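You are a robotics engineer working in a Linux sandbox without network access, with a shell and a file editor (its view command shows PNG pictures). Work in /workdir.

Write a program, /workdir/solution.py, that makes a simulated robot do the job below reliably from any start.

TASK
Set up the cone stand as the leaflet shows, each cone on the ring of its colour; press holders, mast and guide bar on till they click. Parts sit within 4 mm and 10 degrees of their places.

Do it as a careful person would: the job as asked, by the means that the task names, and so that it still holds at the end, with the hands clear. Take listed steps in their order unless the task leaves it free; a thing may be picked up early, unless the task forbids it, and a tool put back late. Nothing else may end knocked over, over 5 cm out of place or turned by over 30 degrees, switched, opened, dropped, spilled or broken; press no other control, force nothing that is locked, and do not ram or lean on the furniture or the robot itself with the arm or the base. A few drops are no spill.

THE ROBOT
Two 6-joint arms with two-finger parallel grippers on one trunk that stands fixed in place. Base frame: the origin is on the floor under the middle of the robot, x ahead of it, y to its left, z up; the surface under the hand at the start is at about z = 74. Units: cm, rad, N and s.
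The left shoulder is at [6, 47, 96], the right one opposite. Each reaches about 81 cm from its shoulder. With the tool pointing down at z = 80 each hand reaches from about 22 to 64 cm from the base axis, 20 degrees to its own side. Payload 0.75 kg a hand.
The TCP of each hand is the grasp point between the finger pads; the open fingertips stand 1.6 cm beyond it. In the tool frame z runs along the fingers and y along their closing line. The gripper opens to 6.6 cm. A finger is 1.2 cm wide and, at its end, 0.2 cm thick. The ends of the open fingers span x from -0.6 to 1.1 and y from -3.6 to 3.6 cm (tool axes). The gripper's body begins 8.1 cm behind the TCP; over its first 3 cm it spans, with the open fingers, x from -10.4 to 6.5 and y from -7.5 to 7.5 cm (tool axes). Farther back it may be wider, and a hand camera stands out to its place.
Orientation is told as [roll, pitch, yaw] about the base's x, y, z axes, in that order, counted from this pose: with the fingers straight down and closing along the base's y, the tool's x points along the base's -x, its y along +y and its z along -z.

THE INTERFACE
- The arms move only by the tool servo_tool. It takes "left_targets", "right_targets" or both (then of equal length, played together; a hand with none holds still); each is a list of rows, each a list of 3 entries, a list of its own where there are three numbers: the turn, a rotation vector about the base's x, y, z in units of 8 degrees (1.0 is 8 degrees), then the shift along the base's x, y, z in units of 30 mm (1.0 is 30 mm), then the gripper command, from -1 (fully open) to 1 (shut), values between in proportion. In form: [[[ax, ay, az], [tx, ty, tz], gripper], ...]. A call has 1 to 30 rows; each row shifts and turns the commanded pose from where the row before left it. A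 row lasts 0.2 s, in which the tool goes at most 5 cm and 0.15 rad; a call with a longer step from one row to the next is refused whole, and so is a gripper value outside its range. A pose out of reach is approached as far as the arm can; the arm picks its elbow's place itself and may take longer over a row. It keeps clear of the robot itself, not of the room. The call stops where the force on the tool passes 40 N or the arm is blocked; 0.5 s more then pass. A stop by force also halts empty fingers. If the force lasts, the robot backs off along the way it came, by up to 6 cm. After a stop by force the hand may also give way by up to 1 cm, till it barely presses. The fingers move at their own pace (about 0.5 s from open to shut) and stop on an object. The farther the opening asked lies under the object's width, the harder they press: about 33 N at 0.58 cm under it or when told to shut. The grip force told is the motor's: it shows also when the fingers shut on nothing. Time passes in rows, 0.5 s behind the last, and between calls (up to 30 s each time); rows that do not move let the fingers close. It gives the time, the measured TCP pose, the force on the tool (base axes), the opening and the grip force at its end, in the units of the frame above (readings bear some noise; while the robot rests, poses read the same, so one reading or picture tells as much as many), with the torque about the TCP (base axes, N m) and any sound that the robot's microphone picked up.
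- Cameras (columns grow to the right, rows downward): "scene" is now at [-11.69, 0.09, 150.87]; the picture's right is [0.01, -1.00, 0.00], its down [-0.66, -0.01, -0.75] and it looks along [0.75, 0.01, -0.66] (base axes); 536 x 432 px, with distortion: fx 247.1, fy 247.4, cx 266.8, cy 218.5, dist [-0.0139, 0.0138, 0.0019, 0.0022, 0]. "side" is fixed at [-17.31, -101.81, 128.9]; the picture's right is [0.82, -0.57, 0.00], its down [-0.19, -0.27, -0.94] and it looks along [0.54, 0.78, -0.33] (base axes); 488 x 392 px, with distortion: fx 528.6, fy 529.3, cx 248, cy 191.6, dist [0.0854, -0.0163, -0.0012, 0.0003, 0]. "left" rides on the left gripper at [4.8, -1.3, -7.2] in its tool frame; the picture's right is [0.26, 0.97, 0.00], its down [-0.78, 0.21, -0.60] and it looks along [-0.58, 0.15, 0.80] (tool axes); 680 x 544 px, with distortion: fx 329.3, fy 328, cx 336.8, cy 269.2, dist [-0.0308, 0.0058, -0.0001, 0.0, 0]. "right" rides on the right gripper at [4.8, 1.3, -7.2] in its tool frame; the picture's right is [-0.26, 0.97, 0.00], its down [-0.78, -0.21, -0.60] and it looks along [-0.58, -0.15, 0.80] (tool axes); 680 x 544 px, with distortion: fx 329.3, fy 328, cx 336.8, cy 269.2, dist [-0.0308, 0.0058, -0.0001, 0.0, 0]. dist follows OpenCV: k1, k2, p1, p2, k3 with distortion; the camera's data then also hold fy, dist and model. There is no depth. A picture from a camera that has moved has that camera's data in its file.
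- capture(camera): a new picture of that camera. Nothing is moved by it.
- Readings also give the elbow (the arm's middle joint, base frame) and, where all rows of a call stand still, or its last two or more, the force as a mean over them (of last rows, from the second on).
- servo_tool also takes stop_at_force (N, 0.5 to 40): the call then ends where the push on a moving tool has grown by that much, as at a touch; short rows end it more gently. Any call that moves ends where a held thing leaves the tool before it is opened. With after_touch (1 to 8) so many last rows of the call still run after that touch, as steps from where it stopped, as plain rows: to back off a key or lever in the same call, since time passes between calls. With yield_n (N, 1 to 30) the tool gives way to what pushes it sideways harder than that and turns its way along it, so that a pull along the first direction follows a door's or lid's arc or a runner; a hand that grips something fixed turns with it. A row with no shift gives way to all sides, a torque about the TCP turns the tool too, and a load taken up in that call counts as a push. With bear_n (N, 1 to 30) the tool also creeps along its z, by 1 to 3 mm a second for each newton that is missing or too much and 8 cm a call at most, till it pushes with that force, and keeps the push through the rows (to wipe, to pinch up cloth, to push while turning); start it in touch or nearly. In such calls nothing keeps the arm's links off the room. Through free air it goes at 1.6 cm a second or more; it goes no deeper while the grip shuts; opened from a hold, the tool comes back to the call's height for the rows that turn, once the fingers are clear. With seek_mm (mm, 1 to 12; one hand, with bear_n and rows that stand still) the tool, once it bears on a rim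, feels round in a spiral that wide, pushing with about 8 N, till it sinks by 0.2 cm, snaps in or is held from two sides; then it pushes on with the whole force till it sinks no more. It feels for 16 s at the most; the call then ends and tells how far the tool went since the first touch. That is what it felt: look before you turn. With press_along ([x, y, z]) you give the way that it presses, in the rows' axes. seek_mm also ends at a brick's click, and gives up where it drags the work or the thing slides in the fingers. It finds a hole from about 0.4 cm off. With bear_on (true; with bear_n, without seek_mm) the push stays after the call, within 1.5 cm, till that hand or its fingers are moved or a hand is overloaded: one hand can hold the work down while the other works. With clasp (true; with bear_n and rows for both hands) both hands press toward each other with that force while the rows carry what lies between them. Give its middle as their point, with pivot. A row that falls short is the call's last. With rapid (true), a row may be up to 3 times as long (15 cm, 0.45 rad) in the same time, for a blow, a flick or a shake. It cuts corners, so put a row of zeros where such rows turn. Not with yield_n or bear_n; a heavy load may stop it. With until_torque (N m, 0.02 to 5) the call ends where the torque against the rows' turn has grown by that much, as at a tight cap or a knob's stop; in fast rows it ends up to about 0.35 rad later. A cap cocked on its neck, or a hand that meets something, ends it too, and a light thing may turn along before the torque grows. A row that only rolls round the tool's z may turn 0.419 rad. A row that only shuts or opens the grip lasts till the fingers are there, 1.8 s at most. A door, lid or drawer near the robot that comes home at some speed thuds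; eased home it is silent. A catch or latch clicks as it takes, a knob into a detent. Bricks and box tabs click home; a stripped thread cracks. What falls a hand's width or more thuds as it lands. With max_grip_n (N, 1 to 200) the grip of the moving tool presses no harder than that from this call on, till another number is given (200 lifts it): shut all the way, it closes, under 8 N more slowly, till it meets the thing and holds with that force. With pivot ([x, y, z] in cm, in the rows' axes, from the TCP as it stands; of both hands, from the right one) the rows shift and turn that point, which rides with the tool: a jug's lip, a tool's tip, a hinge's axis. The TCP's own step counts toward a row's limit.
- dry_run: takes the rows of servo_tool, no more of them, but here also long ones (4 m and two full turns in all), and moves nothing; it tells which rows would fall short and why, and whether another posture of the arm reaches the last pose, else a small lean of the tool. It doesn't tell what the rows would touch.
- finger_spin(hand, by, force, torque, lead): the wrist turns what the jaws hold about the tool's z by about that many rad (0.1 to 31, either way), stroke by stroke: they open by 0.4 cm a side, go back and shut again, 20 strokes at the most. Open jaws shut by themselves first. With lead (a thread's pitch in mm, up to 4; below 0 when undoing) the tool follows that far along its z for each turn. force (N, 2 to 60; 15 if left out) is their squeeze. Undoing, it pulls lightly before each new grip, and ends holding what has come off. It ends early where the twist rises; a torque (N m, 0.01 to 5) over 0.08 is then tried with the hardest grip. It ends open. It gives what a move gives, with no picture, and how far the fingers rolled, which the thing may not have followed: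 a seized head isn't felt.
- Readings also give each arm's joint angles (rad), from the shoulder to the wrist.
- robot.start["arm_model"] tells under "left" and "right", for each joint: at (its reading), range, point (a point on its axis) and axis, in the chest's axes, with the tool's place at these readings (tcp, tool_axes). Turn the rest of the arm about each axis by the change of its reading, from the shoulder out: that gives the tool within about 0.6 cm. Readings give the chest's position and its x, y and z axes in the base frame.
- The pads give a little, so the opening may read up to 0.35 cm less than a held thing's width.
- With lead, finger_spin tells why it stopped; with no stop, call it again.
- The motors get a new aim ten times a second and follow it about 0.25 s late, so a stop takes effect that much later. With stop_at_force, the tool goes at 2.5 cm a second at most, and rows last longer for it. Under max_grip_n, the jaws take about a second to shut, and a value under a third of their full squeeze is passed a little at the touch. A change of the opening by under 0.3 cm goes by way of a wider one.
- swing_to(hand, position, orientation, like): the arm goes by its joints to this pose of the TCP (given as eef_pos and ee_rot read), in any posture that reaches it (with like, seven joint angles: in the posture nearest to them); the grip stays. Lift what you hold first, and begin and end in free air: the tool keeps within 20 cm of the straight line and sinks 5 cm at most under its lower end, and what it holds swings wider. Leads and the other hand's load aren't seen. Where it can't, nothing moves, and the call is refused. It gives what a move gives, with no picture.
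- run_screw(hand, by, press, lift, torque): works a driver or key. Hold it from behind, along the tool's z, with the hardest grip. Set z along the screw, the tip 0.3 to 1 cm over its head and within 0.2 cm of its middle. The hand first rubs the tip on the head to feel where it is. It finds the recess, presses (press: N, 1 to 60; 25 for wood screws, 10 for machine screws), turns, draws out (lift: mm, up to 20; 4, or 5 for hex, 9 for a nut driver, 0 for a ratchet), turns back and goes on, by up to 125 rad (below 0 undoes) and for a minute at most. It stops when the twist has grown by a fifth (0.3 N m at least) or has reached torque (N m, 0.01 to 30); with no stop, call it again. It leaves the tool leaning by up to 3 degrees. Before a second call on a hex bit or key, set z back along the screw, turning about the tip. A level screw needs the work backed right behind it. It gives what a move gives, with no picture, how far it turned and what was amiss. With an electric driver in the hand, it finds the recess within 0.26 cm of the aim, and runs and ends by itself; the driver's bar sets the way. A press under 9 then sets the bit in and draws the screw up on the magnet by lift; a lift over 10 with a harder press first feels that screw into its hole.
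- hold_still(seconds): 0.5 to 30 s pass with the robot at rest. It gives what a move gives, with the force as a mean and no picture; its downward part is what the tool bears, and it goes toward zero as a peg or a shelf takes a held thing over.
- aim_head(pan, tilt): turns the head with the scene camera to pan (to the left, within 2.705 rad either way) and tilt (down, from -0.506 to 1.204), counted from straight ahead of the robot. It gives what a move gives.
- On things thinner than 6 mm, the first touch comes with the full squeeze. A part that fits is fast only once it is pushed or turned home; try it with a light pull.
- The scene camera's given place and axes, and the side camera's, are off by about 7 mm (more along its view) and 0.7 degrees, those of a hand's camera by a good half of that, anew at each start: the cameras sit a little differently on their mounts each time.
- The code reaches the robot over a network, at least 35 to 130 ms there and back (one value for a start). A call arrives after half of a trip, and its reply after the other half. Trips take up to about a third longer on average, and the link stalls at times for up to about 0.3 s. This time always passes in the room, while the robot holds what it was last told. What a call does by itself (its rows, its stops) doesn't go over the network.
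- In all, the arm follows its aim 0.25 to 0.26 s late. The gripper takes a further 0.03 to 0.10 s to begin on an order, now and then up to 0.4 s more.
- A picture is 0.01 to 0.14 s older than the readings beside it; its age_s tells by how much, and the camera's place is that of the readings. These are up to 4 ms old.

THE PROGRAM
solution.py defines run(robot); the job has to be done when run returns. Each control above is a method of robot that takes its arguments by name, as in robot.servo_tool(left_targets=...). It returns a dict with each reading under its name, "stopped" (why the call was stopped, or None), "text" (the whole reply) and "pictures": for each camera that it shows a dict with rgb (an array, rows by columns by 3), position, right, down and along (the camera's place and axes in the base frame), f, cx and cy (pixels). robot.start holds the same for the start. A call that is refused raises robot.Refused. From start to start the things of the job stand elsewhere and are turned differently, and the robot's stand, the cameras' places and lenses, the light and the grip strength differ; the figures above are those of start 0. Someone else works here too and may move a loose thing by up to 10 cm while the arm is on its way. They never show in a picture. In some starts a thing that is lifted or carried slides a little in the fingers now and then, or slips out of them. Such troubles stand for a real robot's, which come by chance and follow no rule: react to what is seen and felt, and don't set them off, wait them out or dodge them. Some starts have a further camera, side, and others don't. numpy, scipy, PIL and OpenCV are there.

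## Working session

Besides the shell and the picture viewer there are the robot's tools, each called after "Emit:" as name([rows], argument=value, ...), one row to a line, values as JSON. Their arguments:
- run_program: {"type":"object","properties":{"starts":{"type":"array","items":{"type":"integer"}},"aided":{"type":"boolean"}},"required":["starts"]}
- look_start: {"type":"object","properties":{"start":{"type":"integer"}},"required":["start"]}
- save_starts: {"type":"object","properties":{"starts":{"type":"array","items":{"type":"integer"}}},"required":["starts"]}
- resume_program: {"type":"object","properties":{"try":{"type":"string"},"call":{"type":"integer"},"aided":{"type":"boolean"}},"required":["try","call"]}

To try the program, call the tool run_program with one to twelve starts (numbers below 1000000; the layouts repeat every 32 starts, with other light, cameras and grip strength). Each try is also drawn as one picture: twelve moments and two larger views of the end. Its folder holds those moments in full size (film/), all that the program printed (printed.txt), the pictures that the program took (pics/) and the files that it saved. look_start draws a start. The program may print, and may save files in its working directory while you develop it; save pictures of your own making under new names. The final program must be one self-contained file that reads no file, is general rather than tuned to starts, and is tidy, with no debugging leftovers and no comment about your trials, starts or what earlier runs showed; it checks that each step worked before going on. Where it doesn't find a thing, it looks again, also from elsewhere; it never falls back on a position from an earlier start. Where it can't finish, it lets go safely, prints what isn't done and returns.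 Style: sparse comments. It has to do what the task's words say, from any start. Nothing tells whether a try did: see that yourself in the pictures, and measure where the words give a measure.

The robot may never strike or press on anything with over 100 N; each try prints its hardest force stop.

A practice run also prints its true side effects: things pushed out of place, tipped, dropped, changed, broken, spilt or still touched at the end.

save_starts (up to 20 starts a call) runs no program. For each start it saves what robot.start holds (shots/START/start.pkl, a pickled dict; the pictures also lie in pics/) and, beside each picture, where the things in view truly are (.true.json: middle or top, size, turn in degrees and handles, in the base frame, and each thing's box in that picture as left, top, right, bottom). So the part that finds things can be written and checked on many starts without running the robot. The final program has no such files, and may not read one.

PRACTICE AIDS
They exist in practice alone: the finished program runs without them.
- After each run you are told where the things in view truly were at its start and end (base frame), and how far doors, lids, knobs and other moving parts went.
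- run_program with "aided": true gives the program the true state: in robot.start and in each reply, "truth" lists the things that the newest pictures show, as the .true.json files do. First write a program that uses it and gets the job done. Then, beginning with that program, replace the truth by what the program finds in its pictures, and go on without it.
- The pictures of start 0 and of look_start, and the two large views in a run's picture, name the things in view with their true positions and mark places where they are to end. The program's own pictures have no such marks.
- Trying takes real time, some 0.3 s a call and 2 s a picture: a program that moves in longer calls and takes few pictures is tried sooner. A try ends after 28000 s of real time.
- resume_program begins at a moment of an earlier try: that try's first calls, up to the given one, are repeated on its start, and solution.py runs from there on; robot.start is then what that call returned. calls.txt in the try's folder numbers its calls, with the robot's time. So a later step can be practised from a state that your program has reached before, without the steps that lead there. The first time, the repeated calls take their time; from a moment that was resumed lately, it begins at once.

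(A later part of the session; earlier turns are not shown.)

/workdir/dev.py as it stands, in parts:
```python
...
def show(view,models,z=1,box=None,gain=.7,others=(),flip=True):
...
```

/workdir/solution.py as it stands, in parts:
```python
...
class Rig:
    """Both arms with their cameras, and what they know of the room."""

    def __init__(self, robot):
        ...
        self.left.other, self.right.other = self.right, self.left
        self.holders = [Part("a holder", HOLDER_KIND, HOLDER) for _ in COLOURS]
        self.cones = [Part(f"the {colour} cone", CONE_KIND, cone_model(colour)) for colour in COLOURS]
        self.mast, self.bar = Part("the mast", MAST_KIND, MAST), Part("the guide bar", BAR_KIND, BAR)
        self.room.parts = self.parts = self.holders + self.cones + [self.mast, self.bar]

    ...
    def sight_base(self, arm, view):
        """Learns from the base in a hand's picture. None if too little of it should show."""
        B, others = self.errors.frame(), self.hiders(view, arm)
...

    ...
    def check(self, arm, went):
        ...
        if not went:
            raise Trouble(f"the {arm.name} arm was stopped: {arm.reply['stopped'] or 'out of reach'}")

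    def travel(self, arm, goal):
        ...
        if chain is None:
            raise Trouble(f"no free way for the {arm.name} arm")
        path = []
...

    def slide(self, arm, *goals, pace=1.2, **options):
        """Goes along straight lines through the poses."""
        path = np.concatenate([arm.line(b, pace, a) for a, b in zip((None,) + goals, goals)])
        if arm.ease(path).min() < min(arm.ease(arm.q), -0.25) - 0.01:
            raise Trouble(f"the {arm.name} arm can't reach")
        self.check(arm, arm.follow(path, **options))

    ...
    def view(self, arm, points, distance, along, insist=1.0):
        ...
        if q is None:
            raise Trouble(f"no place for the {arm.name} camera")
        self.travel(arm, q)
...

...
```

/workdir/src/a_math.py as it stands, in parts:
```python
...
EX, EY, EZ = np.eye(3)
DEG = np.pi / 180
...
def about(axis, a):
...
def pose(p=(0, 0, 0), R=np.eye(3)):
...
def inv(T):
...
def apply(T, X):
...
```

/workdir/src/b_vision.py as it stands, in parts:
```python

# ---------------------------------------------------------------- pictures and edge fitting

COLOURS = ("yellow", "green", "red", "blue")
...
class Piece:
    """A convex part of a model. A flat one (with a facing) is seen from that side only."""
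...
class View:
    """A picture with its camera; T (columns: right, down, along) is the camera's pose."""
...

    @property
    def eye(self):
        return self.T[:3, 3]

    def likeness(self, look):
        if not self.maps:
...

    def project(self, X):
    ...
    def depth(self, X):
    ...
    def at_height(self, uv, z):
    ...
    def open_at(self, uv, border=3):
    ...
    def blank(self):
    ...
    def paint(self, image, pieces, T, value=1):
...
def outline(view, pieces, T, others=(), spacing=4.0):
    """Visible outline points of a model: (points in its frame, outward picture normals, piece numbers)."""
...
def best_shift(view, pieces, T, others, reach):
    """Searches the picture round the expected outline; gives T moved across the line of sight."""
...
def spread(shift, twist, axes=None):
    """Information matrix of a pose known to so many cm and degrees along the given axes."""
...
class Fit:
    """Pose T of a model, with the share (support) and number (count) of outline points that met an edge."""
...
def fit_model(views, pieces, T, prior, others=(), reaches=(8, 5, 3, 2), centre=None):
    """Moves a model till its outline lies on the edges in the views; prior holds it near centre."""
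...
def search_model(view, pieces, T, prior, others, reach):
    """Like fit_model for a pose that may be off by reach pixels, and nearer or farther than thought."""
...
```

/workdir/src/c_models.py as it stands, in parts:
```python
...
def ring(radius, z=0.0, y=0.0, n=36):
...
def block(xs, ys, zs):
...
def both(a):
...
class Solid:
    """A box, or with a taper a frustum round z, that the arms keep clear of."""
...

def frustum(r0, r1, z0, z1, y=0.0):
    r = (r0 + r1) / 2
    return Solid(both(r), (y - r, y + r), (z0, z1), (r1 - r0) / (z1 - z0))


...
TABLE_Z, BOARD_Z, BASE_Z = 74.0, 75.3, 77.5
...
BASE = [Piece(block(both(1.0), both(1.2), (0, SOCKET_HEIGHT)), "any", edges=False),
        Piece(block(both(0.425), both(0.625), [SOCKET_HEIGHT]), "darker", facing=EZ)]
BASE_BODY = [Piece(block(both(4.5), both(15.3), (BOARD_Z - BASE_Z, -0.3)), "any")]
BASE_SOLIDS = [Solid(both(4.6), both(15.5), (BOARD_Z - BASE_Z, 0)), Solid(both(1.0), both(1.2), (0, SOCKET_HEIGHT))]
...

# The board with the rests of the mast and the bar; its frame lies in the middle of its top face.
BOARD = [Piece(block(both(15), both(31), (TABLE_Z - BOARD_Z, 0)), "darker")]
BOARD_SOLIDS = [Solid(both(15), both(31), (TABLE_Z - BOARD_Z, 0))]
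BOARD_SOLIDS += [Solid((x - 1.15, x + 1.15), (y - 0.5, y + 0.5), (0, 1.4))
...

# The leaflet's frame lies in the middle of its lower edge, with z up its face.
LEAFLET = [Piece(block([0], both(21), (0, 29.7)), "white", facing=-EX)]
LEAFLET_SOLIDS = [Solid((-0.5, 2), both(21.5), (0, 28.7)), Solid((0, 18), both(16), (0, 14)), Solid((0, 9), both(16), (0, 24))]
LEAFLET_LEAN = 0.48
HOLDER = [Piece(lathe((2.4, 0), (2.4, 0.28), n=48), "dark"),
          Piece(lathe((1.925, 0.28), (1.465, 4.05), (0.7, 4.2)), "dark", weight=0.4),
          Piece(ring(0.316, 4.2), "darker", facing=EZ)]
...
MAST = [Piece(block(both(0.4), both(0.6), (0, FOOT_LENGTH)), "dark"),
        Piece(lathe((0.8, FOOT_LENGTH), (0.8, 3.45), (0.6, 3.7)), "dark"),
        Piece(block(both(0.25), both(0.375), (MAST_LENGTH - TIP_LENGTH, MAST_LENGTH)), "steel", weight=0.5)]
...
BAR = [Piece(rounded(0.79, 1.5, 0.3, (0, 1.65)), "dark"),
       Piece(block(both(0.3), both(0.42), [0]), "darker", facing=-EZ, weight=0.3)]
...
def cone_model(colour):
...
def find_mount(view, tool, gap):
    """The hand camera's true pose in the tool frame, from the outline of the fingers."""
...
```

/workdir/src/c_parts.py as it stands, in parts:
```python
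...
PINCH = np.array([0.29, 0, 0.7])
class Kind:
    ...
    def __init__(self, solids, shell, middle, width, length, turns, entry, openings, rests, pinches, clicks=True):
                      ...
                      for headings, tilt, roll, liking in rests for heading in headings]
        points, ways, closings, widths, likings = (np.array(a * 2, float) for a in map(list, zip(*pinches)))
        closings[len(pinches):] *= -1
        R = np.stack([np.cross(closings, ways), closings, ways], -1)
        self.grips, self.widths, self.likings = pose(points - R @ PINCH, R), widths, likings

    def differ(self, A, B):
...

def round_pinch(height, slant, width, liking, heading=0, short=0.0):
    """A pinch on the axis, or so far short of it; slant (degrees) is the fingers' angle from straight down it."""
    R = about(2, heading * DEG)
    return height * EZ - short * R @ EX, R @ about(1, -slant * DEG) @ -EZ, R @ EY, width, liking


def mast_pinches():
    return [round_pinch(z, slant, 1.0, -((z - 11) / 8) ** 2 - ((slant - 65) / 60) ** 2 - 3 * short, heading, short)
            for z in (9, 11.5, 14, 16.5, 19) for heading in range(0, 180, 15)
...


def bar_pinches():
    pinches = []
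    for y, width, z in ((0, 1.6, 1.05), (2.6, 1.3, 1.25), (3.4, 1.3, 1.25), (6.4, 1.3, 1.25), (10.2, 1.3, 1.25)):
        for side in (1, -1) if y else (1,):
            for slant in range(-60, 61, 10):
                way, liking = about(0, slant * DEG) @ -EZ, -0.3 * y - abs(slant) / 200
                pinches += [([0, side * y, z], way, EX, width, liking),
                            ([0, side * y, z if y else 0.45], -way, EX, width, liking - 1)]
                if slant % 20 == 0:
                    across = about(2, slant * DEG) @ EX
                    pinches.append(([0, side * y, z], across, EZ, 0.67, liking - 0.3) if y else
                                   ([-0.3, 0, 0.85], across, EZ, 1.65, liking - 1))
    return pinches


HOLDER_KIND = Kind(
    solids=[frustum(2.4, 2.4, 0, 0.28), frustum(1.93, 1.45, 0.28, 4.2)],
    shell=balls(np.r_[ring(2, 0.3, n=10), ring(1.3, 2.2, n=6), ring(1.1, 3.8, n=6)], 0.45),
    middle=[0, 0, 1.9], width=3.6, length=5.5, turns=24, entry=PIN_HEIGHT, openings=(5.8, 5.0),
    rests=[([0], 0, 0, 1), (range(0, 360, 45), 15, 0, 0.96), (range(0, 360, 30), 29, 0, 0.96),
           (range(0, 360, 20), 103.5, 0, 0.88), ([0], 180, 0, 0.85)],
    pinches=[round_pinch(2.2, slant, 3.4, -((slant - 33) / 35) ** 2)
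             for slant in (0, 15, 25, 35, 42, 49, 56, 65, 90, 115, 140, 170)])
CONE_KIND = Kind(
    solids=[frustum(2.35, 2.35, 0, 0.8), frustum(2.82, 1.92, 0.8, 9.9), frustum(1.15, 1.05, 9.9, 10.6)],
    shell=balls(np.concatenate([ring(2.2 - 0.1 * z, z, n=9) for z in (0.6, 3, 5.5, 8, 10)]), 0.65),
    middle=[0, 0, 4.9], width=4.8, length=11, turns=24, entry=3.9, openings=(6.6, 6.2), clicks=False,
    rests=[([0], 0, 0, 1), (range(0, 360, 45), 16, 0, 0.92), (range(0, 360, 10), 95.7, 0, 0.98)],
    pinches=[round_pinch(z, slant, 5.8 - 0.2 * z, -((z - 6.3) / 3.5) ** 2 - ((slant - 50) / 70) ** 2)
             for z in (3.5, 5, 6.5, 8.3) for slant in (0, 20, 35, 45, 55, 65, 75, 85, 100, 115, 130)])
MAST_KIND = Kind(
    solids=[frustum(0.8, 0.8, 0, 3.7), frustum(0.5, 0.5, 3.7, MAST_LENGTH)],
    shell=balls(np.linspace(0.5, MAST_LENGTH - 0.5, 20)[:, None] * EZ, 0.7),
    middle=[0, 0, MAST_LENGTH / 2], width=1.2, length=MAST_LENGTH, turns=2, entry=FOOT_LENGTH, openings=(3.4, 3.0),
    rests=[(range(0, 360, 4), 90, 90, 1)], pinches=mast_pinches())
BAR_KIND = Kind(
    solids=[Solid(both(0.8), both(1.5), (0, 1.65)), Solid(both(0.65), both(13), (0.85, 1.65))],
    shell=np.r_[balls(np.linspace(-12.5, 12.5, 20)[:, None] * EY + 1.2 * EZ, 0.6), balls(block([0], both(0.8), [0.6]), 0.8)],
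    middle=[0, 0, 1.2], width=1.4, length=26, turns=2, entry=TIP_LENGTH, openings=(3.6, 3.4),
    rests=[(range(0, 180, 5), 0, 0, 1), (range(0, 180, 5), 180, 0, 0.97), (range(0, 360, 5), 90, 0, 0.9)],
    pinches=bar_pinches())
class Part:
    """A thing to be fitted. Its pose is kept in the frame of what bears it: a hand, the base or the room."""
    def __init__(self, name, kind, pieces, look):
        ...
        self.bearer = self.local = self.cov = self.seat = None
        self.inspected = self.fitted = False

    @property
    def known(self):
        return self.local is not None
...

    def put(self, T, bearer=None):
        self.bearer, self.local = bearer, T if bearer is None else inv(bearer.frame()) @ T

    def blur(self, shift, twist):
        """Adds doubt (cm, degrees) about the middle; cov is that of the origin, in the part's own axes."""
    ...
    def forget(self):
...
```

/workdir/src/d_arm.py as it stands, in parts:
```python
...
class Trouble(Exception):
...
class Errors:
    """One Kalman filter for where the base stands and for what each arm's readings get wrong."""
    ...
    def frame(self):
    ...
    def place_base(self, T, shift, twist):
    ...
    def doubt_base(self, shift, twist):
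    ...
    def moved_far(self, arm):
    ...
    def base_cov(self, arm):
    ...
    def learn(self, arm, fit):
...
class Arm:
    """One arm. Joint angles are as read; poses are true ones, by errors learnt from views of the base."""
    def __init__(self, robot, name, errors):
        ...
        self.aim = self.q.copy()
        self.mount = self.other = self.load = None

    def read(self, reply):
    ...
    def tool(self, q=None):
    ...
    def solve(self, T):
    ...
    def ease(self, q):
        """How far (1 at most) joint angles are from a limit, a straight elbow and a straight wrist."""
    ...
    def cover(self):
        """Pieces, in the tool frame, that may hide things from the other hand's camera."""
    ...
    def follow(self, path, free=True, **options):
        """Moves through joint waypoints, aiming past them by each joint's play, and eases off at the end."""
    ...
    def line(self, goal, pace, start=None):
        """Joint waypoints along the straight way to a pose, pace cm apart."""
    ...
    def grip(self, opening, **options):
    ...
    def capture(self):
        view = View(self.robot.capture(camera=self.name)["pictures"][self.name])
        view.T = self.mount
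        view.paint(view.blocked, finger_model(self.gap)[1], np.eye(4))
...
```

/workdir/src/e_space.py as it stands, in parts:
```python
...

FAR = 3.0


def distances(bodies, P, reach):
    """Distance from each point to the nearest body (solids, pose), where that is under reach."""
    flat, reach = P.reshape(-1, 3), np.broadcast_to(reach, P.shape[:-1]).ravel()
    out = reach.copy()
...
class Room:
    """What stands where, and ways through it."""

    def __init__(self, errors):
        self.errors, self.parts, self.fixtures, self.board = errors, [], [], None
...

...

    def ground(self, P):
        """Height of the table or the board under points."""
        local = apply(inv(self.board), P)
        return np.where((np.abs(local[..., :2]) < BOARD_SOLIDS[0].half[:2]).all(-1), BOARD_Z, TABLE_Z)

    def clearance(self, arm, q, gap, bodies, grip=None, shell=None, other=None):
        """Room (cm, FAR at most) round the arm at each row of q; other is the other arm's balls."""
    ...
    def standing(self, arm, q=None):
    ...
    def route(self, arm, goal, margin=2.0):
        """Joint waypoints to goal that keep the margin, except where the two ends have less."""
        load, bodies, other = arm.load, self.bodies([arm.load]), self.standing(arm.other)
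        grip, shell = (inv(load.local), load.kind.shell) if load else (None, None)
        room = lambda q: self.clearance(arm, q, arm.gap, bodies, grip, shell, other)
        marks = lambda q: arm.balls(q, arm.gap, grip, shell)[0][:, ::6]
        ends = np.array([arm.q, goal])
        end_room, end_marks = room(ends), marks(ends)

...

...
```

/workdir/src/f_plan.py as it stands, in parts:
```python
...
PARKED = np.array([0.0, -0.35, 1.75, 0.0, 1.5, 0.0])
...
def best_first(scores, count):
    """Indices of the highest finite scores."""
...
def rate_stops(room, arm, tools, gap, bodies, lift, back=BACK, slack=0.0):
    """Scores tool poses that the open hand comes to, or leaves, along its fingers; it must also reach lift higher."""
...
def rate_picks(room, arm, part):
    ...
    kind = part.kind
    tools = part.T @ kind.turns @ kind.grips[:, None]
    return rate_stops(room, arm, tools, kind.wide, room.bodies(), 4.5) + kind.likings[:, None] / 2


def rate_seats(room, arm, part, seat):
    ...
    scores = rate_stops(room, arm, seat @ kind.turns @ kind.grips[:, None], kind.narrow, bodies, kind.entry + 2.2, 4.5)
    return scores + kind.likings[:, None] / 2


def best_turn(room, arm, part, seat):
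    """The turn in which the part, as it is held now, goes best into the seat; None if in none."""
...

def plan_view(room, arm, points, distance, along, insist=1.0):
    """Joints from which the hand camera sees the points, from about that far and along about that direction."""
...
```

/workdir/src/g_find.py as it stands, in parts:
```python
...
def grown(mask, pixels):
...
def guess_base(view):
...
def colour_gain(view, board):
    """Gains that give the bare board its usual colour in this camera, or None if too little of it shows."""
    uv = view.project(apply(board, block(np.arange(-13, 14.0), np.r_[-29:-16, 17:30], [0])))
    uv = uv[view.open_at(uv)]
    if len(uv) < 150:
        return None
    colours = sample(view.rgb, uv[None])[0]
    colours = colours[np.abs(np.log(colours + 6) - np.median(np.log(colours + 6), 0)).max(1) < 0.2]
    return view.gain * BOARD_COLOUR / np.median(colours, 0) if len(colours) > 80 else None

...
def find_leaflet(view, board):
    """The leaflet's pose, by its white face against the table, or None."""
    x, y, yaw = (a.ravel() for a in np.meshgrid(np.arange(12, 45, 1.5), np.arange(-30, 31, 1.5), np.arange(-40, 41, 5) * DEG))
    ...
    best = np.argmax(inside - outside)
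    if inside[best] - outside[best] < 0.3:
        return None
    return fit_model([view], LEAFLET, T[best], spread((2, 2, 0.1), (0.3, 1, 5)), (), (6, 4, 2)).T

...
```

```bash
cd /workdir && git init -q . 2>/dev/null; python3 - <<'EOF'
p='/workdir/src/c_parts.py'; s=open(p).read()
s=s.replace('''        self.grips, self.widths, self.likings = pose(points - R @ PINCH, R), widths, likings
''','''        self.grips, self.likings = pose(points - R @ PINCH, R), likings
        self.firm = self.is_firm(self.grips)

    def is_firm(self, grip):
        """Whether the pads, and not just the tips, are on the part."""
        return np.min([s.distance(grip[..., :3, 3] + grip[..., :3, :3] @ PINCH) for s in self.solids], 0) < 0.25
''').replace("points, ways, closings, widths, likings =","points, ways, closings, likings =")
s=s.replace("def round_pinch(height, slant, width, liking,","def round_pinch(height, slant, liking,").replace("R @ EY, width, liking","R @ EY, liking").replace("round_pinch(z, slant, 1.0, -","round_pinch(z, slant, -").replace("round_pinch(2.2, slant, 3.4, -","round_pinch(2.2, slant, -").replace("round_pinch(z, slant, 5.8 - 0.2 * z, -","round_pinch(z, slant, -")
a=s.index("def bar_pinches"); b=s.index("HOLDER_KIND =")
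s=s[:a]+'''def bar_pinches():
    pinches = [([0, 0, 2.1], -EZ, EX, -3)]
    for y in (0, 2.6, -2.6, 3.4, -3.4, 6.4, -6.4, 10.2, -10.2):
        for slant in range(-60, 61, 10):
            way, liking = about(0, slant * DEG) @ -EZ, -0.3 * abs(y) - abs(slant) / 200
            pinches += [([0, y, 1.25 if y else 1.1], way, EX, liking), ([0, y, 1.25 if y else 0.45], -way, EX, liking - 1)]
            if slant % 20 == 0:
                across = about(2, slant * DEG) @ EX
                pinches.append(([0, y, 1.25], across, EZ, liking - 0.3) if y else ([-0.3, 0, 0.85], across, EZ, liking - 1))
    return pinches


'''+s[b:]
s=s.replace("        self.inspected = self.fitted = False\n\n    @property\n    def known","        self.fitted, self.mishaps = False, 0\n\n    @property\n    def known").replace("        self.inspected = self.fitted = False\n","        self.fitted = False\n")
s=s.replace('''    def put(self, T, bearer=None):''','''    @property
    def loose(self):
        return self.known and self.bearer is None

    def put(self, T, bearer=None):''')
open(p,'w').write(s)

p='/workdir/src/d_arm.py'; s=open(p).read()
s=s.replace("self.mount = self.other = self.load = None","self.gain = 1.0\n        self.mount = self.other = self.load = None")
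s=s.replace('''["pictures"][self.name])
        view.T = self.mount''','''["pictures"][self.name], self.gain)
        view.T = self.mount''')
open(p,'w').write(s)

p='/workdir/src/e_space.py'; s=open(p).read()
a=s.index("    def __init__(self, errors):"); b=s.index("    def ground(")
s=s[:a]+'''    def __init__(self, errors, parts):
        self.errors, self.parts = errors, parts
        self.board = self.leaflet = None
        self.unsure = True
        self.random = np.random.default_rng(0)

    def obstacles(self, without=()):
        """What stands on the table and the board."""
        if self.board is None:
            return [([Solid((55, 150), both(60), (0, 101))], pose())]
        fixed = [(RESTS, self.board), (LEAFLET_SOLIDS, self.leaflet), (BASE_SOLIDS, self.errors.frame())]
        return fixed + [(p.kind.solids, p.T) for p in self.parts if p.known and p not in without]

    def bodies(self, without=()):
        furniture = [] if self.board is None else [([BOARD_SOLID], self.board), (WALL, self.board)]
        return [(TABLE, pose()), (TRUNK, pose())] + furniture + self.obstacles(without) + [UNKNOWN] * self.unsure

'''+s[b:]
s=s.replace("BOARD_SOLIDS[0].half","BOARD_SOLID.half")
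s=s.replace('''FAR = 3.0
''','''FAR = 3.0
TABLE = [Solid(both(300), both(300), (0, TABLE_Z))]
TRUNK = [Solid((-80, 18.5), both(70), (60, 83.5))] + [frustum(11, 8, 83, 97, y, 6) for y in both(47)]
WALL = [Solid(both(200), (69, 200), both(200))]
UNKNOWN = ([Solid(both(300), both(300), (0, BOARD_Z + 11))], pose())
''')
s=s.replace('''        grip, shell = (inv(load.local), load.kind.shell) if load else (None, None)
''','''        grip, shell = (inv(load.local), load.kind.shell) if load else (None, None)
        if self.unsure and self.clearance(arm, np.array([arm.q, goal]), arm.gap, [UNKNOWN], grip, shell).min() < 0:
            bodies.pop()
''')
open(p,'w').write(s)

p='/workdir/src/c_models.py'; s=open(p).read()
s=s.replace('''def frustum(r0, r1, z0, z1, y=0.0):
    r = (r0 + r1) / 2
    return Solid(both(r), (y - r, y + r)''','''def frustum(r0, r1, z0, z1, y=0.0, x=0.0):
    r = (r0 + r1) / 2
    return Solid((x - r, x + r), (y - r, y + r)''')
a=s.index("BOARD_SOLIDS = ["); b=s.index("# The leaflet's frame")
s=s[:a]+'''BOARD_SOLID = Solid(both(15), both(31), (TABLE_Z - BOARD_Z, 0))
RESTS = [Solid((x - 1.15, x + 1.15), (y - 0.5, y + 0.5), (0, 1.4)) for x, y in ((-5, 6.3), (-5, -8), (-10.8, 8.6), (-10.8, -8.6))]

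'''+s[b:]
s=s.replace("LEAFLET_SOLIDS = [Solid((-0.5, 2), both(21.5), (0, 28.7)), Solid((0, 18), both(16), (0, 14)), Solid((0, 9), both(16), (0, 24))]","LEAFLET_SOLIDS = [Solid((-1, 1.5), both(21.7), (-0.5, 30.2)), Solid((0, 17), both(21.7), (0, 10)), Solid((0, 10), both(21.7), (0, 20))]")
open(p,'w').write(s)

p='/workdir/src/f_plan.py'; s=open(p).read()
s=s.replace('''    tools = part.T @ kind.turns @ kind.grips[:, None]
''','''    tools = part.T @ kind.turns @ (kind.grips @ pose(-0.4 * ~kind.firm[:, None] * EZ))[:, None]
''')
s=s.replace('''    return scores + kind.likings[:, None] / 2


def best_turn''','''    return scores + np.where(kind.firm, kind.likings / 2, -np.inf)[:, None]


def best_turn''')
s=s.replace('''def plan_view(''','''def plan_rests(room, arm, part):
    """Poses, best first, in which the held part can be put down in a free place."""
    kind, count = part.kind, 6000
    rests = np.array([R for R, _ in kind.rests if abs(R[2, 2]) > 0.99 or abs(R[2, 2]) < 0.3])
    upright = rests[:, 2, 2] > 0.99
    spin = room.random.integers(2, size=count) * np.pi if kind is BAR_KIND else room.random.uniform(0, 2 * np.pi, count)
    odds = np.where(upright, 1 / max(upright.sum(), 1), 0.5 / len(rests))
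    R = rests[room.random.choice(len(rests), count, p=odds / odds.sum())] @ about(2, spin)
    T = pose(apply(room.board, room.random.uniform([-14, -42, 0], [14, 42, 0], (count, 3))) - R @ kind.middle, R)
    P = apply(T, np.concatenate([piece.points[::2] for piece in part.pieces]))
    T[:, 2, 3] += room.ground(P[:, 0]) - P[..., 2].min(1)
    T = T[arm.ease(arm.solve(T @ inv(part.local))) > 0.1][:700]
    if not len(T):
        return []
    P = apply(T, kind.shell[:, :3])
    level = np.ptp([room.ground(P + d) for d in ring(1.5, n=4)], axis=(0, 2)) == 0
    free = distances(room.obstacles([part]), P, 5).min(1)
    scores = rate_stops(room, arm, T @ inv(part.local), kind.narrow, room.bodies([part]), 4, 4.5)
    scores = np.where(level & (free > 2), scores + free / 3 + 2 * T[:, 2, 2], -np.inf)
    return [T[i] for i, in best_first(scores, 14)]


def plan_view(''')
open(p,'w').write(s)
EOF
cat > src/h_job.py <<'EOF'


# ---------------------------------------------------------------- seeing and moving

class Rig:
    """Both arms with their cameras, and what they know of the room."""

    def __init__(self, robot):
        self.robot, self.errors = robot, Errors()
        self.left, self.right = self.arms = [Arm(robot, name, self.errors) for name in ("left", "right")]
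        self.left.other, self.right.other = self.right, self.left
        self.holders = [Part("a holder", HOLDER_KIND, HOLDER, "dark") for _ in COLOURS]
        self.cones = [Part(f"the {colour} cone", CONE_KIND, cone_model(colour), colour) for colour in COLOURS]
        self.mast, self.bar = Part("the mast", MAST_KIND, MAST, "steel"), Part("the guide bar", BAR_KIND, BAR, "dark")
        self.parts = self.holders + self.cones + [self.mast, self.bar]
        self.room = Room(self.errors, self.parts)
        self.head_error, self.head_gain = pose(), 1.0
        self.base_touched = self.base_lost = False

    def lose(self, part):
        for arm in self.arms:
            if arm.load is part:
                arm.load = None
        part.forget()
        self.room.unsure = True

    def hiders(self, arm=None, but=None):
        things = [(p.pieces, p.T) for p in self.parts if p.known and p is not but]
        things += [(a.cover(), a.tool()) for a in self.arms if a is not arm]
        return things + [(BASE + BASE_BODY, self.errors.frame())] * (but is not None)

    def unseen(self, view, arm, look):
        """Masks what is no table, or shows something known that might be taken for a part of that look."""
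        mask = view.blank()
        alike = [p for p in BASE if p.look in (look, "any", "darker")] + BASE_BODY * (look in ("steel", "odd"))
        things = [(alike, self.errors.frame()), (LEAFLET, self.room.leaflet), (PLATFORM, self.head_error)]
        for pieces, T in things + [(p.pieces, p.T) for p in self.parts if p.known]:
            view.paint(mask, pieces, T)
        for a in self.arms:
            for centre, radius in list(zip(*self.room.standing(a)))[-7 if a is arm else 0:]:
                if view.depth(centre) > radius:
                    at, size = view.project(centre).clip(-9e3, 9e3), (radius + 1) * view.K[0, 0] / view.depth(centre)
                    cv2.circle(mask, at.astype(int).tolist(), int(size), 1, -1)
        pixels = np.stack(np.meshgrid(np.arange(0, view.width, 4), np.arange(0, view.height, 4)), -1)
        x, y, _ = apply(inv(self.room.board), view.at_height(pixels, TABLE_Z)).T
        beside = ((x < -19.3) | (x > 60) | (np.abs(y) > 67)).astype(np.uint8).reshape(pixels.shape[:2])
        beside = cv2.resize(beside, None, fx=4, fy=4)[:view.height, :view.width]
        return grown(mask, 0.3 * view.K[0, 0] / (view.eye[2] - BOARD_Z) + 1.5) | view.blocked | beside

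    def shift_room(self, D):
        """Keeps the room in step with a better idea of where the untouched base stands."""
        self.room.board, self.room.leaflet, self.head_error = D @ self.room.board, D @ self.room.leaflet, D @ self.head_error
        for part in self.parts:
            if part.loose:
                part.put(D @ part.T)

    def sight_base(self, arm, view):
        """Learns from the base in a hand's picture. None if too little of it should show."""
        B, others = self.errors.frame(), self.hiders(arm)
        X = outline(view, BASE, B, others)[0]
        if len(X) < 60:
            return None
        cov = moved_cov(self.errors.base_cov(arm), B[:3, :3] @ X.mean(0))
        reach = np.clip(3 * np.sqrt(np.trace(cov[:3, :3])) * view.K[0, 0] / view.depth(apply(B, X.mean(0))), 6, 75)
        for reach in (reach, 50) if reach < 30 else (reach,):
            start = best_shift(view, BASE, B, others, reach) if reach > 8 else B
            steps = (20, 14, 9, 5, 3, 2, 2) if reach > 20 else (7, 4, 2, 2)
            fit = fit_model([view], BASE, start, spread(2, 4), others, steps, B)
            if fit.support > 0.55 and fit.count > 45:
                learnt = self.errors.learn(arm, fit)
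                if not learnt and fit.support > 0.7 and fit.count > 100:
                    self.base_touched = True
                    self.errors.doubt_base(1.5, 5)
                    self.errors.moved_far(arm)
                    learnt = self.errors.learn(arm, fit)
                if not self.base_touched:
                    self.shift_room(self.errors.frame() @ inv(B))
                view.T = arm.tool() @ arm.mount
                return learnt
        self.base_lost = self.base_lost or (len(X) > 250 and fit.support < 0.35)
        return False

    def measure(self, part, view, arm, doubts):
        """Fits a part, allowing for ever more doubt (cm, degrees). None if too little of it should show."""
        T, others = part.T, self.hiders(arm, part)
        X = outline(view, part.pieces, T, others)[0]
        if len(X) < 25:
            return None
        axes, lever, best = np.kron(np.eye(2), T[:3, :3]), X.mean(0), Fit(T, None)
        for shift, twist in doubts:
            cov = part.cov + moved_cov(np.linalg.inv(spread(shift, twist)), -lever)
            reach = 2 * np.sqrt(np.trace(moved_cov(cov, lever)[:3, :3])) * view.K[0, 0] / view.depth(apply(T, lever))
            fit = search_model(view, part.pieces, T, np.linalg.inv(axes @ cov @ axes.T), others, np.clip(reach, 4, 60))
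            if fit.support > best.support + 0.08 and filled(view, part.pieces, fit.T, others) > 0.4:
                best = fit
            if best.support > 0.7:
                break
        self.last_fit = best
        if best.support < 0.45 or best.count < 18:
            if part.loose and len(X) > 40 and filled(view, part.pieces, T, others) < 0.2:
                self.lose(part)
            return False
        part.put(best.T, part.bearer)
        part.cov = axes.T @ np.linalg.inv(best.info) @ axes
        return True

    def look(self, arm, *wanted):
        """Takes a hand's picture and learns from it; its found tells which parts were about where expected."""
        view = arm.capture()
        view.base, view.found = self.sight_base(arm, view), {}
        for part in self.parts:
            if part.known and part.bearer is arm:
                view.found[part] = self.measure(part, view, arm, [(0.05, 0.7), (0.3, 4), (0.8, 12)])
            elif part.known and (part in wanted or part.bearer is arm.other):
                view.found[part] = self.measure(part, view, arm, [(0.3, 2), (0.9, 10)])
            elif part.loose and view.depth(part.middle) < 35:
                view.found[part] = self.measure(part, view, arm, [(0.25 if view.base else 0.5, 1.5)])
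        return view

    def check(self, arm, went):
        if arm.load and arm.gap < 0.25:
            part = arm.load
            self.lose(part)
            raise Trouble(f"{part.name} slipped out of the hand")
        if not went:
            raise Trouble(f"the {arm.name} arm was stopped: {arm.reply['stopped'] or 'out of reach'}")

    def travel(self, arm, goal):
        chain = self.room.route(arm, goal)
        if chain is None:
            raise Trouble(f"no free way for the {arm.name} arm")
        path = []
        for a, b in zip(chain, chain[1:]):
            count = int(np.abs((b - a) * [1.5, 1.5, 1.2, 0.8, 0.8, 0.6]).max() / (0.07 if arm.load else 0.1)) + 3
            ramp = np.cumsum(np.minimum(np.minimum(np.arange(count), np.arange(count)[::-1]) + 1, 3))
            path += list(a + (b - a) * (ramp / ramp[-1])[:, None])
        went = arm.follow(path)
        if np.abs(chain[-1] - chain[0]).max() > 0.12:
            self.errors.moved_far(arm)
        self.check(arm, went)

    def slide(self, arm, *goals, pace=1.2, **options):
        """Goes along straight lines through the poses."""
        path = np.concatenate([arm.line(b, pace, a) for a, b in zip((None,) + goals, goals)])
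        if arm.ease(path).min() < min(arm.ease(arm.q), -0.25) - 0.05 or np.abs(np.diff(path, axis=0)).max(initial=0) > 0.5:
            raise Trouble(f"the {arm.name} arm can't reach")
        self.check(arm, arm.follow(path, **options))

    def park(self, arm):
        if np.abs(arm.q - PARKED).max() > 0.1:
            self.travel(arm, PARKED)

    def view(self, arm, points, distance, along, *wanted, insist=1.0):
        q = plan_view(self.room, arm, points, distance, np.array(along, float), insist)
        if q is None:
            raise Trouble(f"no place for the {arm.name} camera")
        self.travel(arm, q)
        return self.look(arm, *wanted)

    def calibrate(self, arm):
        """Finds how the hand's camera truly sits, trying again before another background if need be."""
        pic = self.robot.start.get("pictures", {}).get(arm.name)
        for waist in (0.3, 0, 0.6, None):
            view = View(pic or self.robot.capture(camera=arm.name)["pictures"][arm.name])
            arm.mount, support = find_mount(view, arm.told, arm.gap)
            if support > 0.6 or waist is None:
                break
            pic = self.travel(arm, PARKED + [waist, 0, 0, 0, 0, 0])

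    def overview(self, tilt=0.88):
        """The head camera's picture, with the arms out of the way."""
        for arm in self.arms[::-1]:
            self.park(arm)
        self.robot.aim_head(pan=0, tilt=tilt)
        view = View(self.robot.capture(camera="scene")["pictures"]["scene"], self.head_gain)
        view.T = self.head_error @ view.read
        return view

    def find_base(self):
        """Finds the base anywhere, and at first the board and the leaflet too; then both hands look at it."""
        for tilt in (0.88, 0.7, 1.05):
            view = self.overview(tilt)
            B = guess_base(view)
            if B is not None:
                break
        else:
            raise Trouble("the base wasn't found")
        B = fit_model([view], BASE, B, spread((1, 1, 0.05), (0.1, 0.1, 3)), (), (3, 2, 2)).T
        self.errors.place_base(B, 1.5, 1.5)
        if self.room.board is None:
            board = find_board(view, B)
            self.head_gain = colour_gain(view, board)
            self.room.leaflet, self.room.board = find_leaflet(view.regained(self.head_gain), board), board
        else:
            self.base_touched = True
        self.base_lost, seen = False, 0
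        for arm in self.arms:
            self.park(arm.other)
            for middle, distance, along in ((-9, 30, (0.3, 0.2 * arm.side, -1)), (-7, 19, (0.5, arm.side, -0.75))):
                points = np.concatenate([ring(3, 0, arm.side * middle + y, 5) for y in both(0.15 * distance)])
                view = self.view(arm, apply(self.errors.frame(), points), distance, along)
                seen += bool(view.base)
                if distance > 25:
                    arm.gain = colour_gain(view, self.room.board)
                    self.identify(view.regained(arm.gain), arm)
        if seen < 2:
            self.base_lost = True
            raise Trouble("the hands didn't see the base")

    def identify(self, view, arm):
        """Finds, in a hand's picture, the missing parts that it shows whole."""
        glimpsed = view.blank()
        for group in [[cone] for cone in self.cones] + [self.holders, [self.bar], [self.mast]]:
            missing = [part for part in group if not part.known]
            if not missing:
                continue
            part = missing[0]
            unseen = self.unseen(view, arm, part.look) | grown(glimpsed, 4)
            for fit in find_part(view, self.room, part, self.hiders(arm, part), unseen, len(missing)):
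                P = apply(fit.T, part.kind.shell[:, :3])
                shown = view.open_at(view.project(P), 6)
                whole = shown.mean() > 0.95 if part.kind.round else shown.mean() > 0.75 and shown[[0, 19]].all()
                if missing and whole and fit.support > 0.55 and fit.count > 22 and view.depth(P).mean() < 55:
                    missing[0].put(fit.T)
                    missing.pop(0).blur(0.35, 4)
                view.paint(glimpsed, part.pieces, fit.T)
        self.room.unsure = self.room.unsure and not all(part.known for part in self.parts)

    def search(self, needed):
        """Looks for missing parts where the head camera shows something, and for needed ones all over the table."""
        scene = self.overview()
        for attempt, (distance, lean) in enumerate(((28, 0.15), (22, -0.3), (33, 0.4))):
            self.room.unsure = True
            looked = np.zeros((1, 3))
            for _ in range(14):
                if all(part.known for part in (needed if attempt else self.parts)):
                    break
                clues = find_clues(scene, self.unseen(scene, None, "odd"))
                if attempt == 2:
                    clues += [apply(self.room.board, ring(9, 1, y, 8) + x * EX) for y in (40, 14, -14, -40) for x in (-8, 14)]
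                clues = [c for c in clues if np.linalg.norm(looked - c.mean(0), axis=1).min() > 3]
                if not clues:
                    break
                middle = self.errors.x[1]
                last = self.left if np.abs(self.left.q - PARKED).max() > 0.1 else self.right
                clue = next((c for c in clues if (c[:, 1].mean() - middle) * last.side < 8), clues[0])
                arm = last if (clue[:, 1].mean() - middle) * last.side < 8 else last.other
                looked = np.r_[looked, [clue.mean(0)]]
                self.park(arm.other)
                points = np.r_[clue, 1.3 * clue - 0.3 * clue.mean(0), ring(4, n=8) + clue.mean(0)]
                q = plan_view(self.room, arm, points, distance, np.array([lean, 0.2 * arm.side, -1]))
                if q is not None:
                    self.travel(arm, q)
                    self.identify(self.look(arm), arm)
        self.room.unsure = False
        for part in needed:
            if not part.known:
                raise Trouble(f"{part.name} wasn't found")
EOF
python3 - <<'EOF'
p='/workdir/src/b_vision.py'; s=open(p).read()
s=s.replace('''    def likeness(self, look):''','''    def regained(self, gain):
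        other = copy.copy(self)
        other.rgb, other.gain, other.maps = (self.rgb * gain / self.gain).astype(np.float32), gain, {}
        return other

    def likeness(self, look):''')
open(p,'w').write(s)
p='/workdir/src/g_find.py'; s=open(p).read()
s=s.replace('''colour in this camera, or None if too little of it shows."""''','''colour in this camera."""''').replace('''    if len(uv) < 150:
        return None''','''    if len(uv) < 100:
        return view.gain''').replace("if len(colours) > 80 else None","if len(colours) > 60 else view.gain")
s=s.replace('''face against the table, or None."""''','''face against the table."""''').replace('''    if inside[best] - outside[best] < 0.3:
        return None
''','''    if inside[best] - outside[best] < 0.2:
        raise Trouble("the leaflet wasn't found")
''')
open(p,'w').write(s)
p='/workdir/src/c_models.py'; s=open(p).read()
s=s.replace('''# The leaflet's frame''','''PLATFORM = [Piece(block((8, 19.5), (y - 8, y + 8), (80, 83.5)), "any") for y in range(-64, 65, 16)]

# The leaflet's frame''')
open(p,'w').write(s)
EOF
```

```text
(no output)
```

```bash
cd /workdir; ls; wc -l src/*.py
```

```text
a2.py
base0.py
base1.py
col.py
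dev.py
e1.py
e2.py
e3.py
e4.py
e5.py
e6.py
e7.py
e8.py
e9.py
fing.pkl
fing.py
kin.py
lv.py
mk.sh
mont.py
ov.py
pics
pnp.pkl
ringcal.py
runs
shapefit.py
shots
sim.py
solution.py
src
src_old1
src_old2
start0
t1.py
t10.py
t11.py
t12.py
t13.py
t14.py
t15.py
t16.py
t17.py
t18.py
t19.py
t2.py
t3.py
t4.py
t5.py
t6.py
t7.py
t8.py
t9.py
v
xlib.py
   86 src/a_math.py
  299 src/b_vision.py
  133 src/c_models.py
  124 src/c_parts.py
  254 src/d_arm.py
  116 src/e_space.py
  157 src/f_plan.py
  167 src/g_find.py
  258 src/h_job.py
  149 src/i_job.py
 1743 total
```

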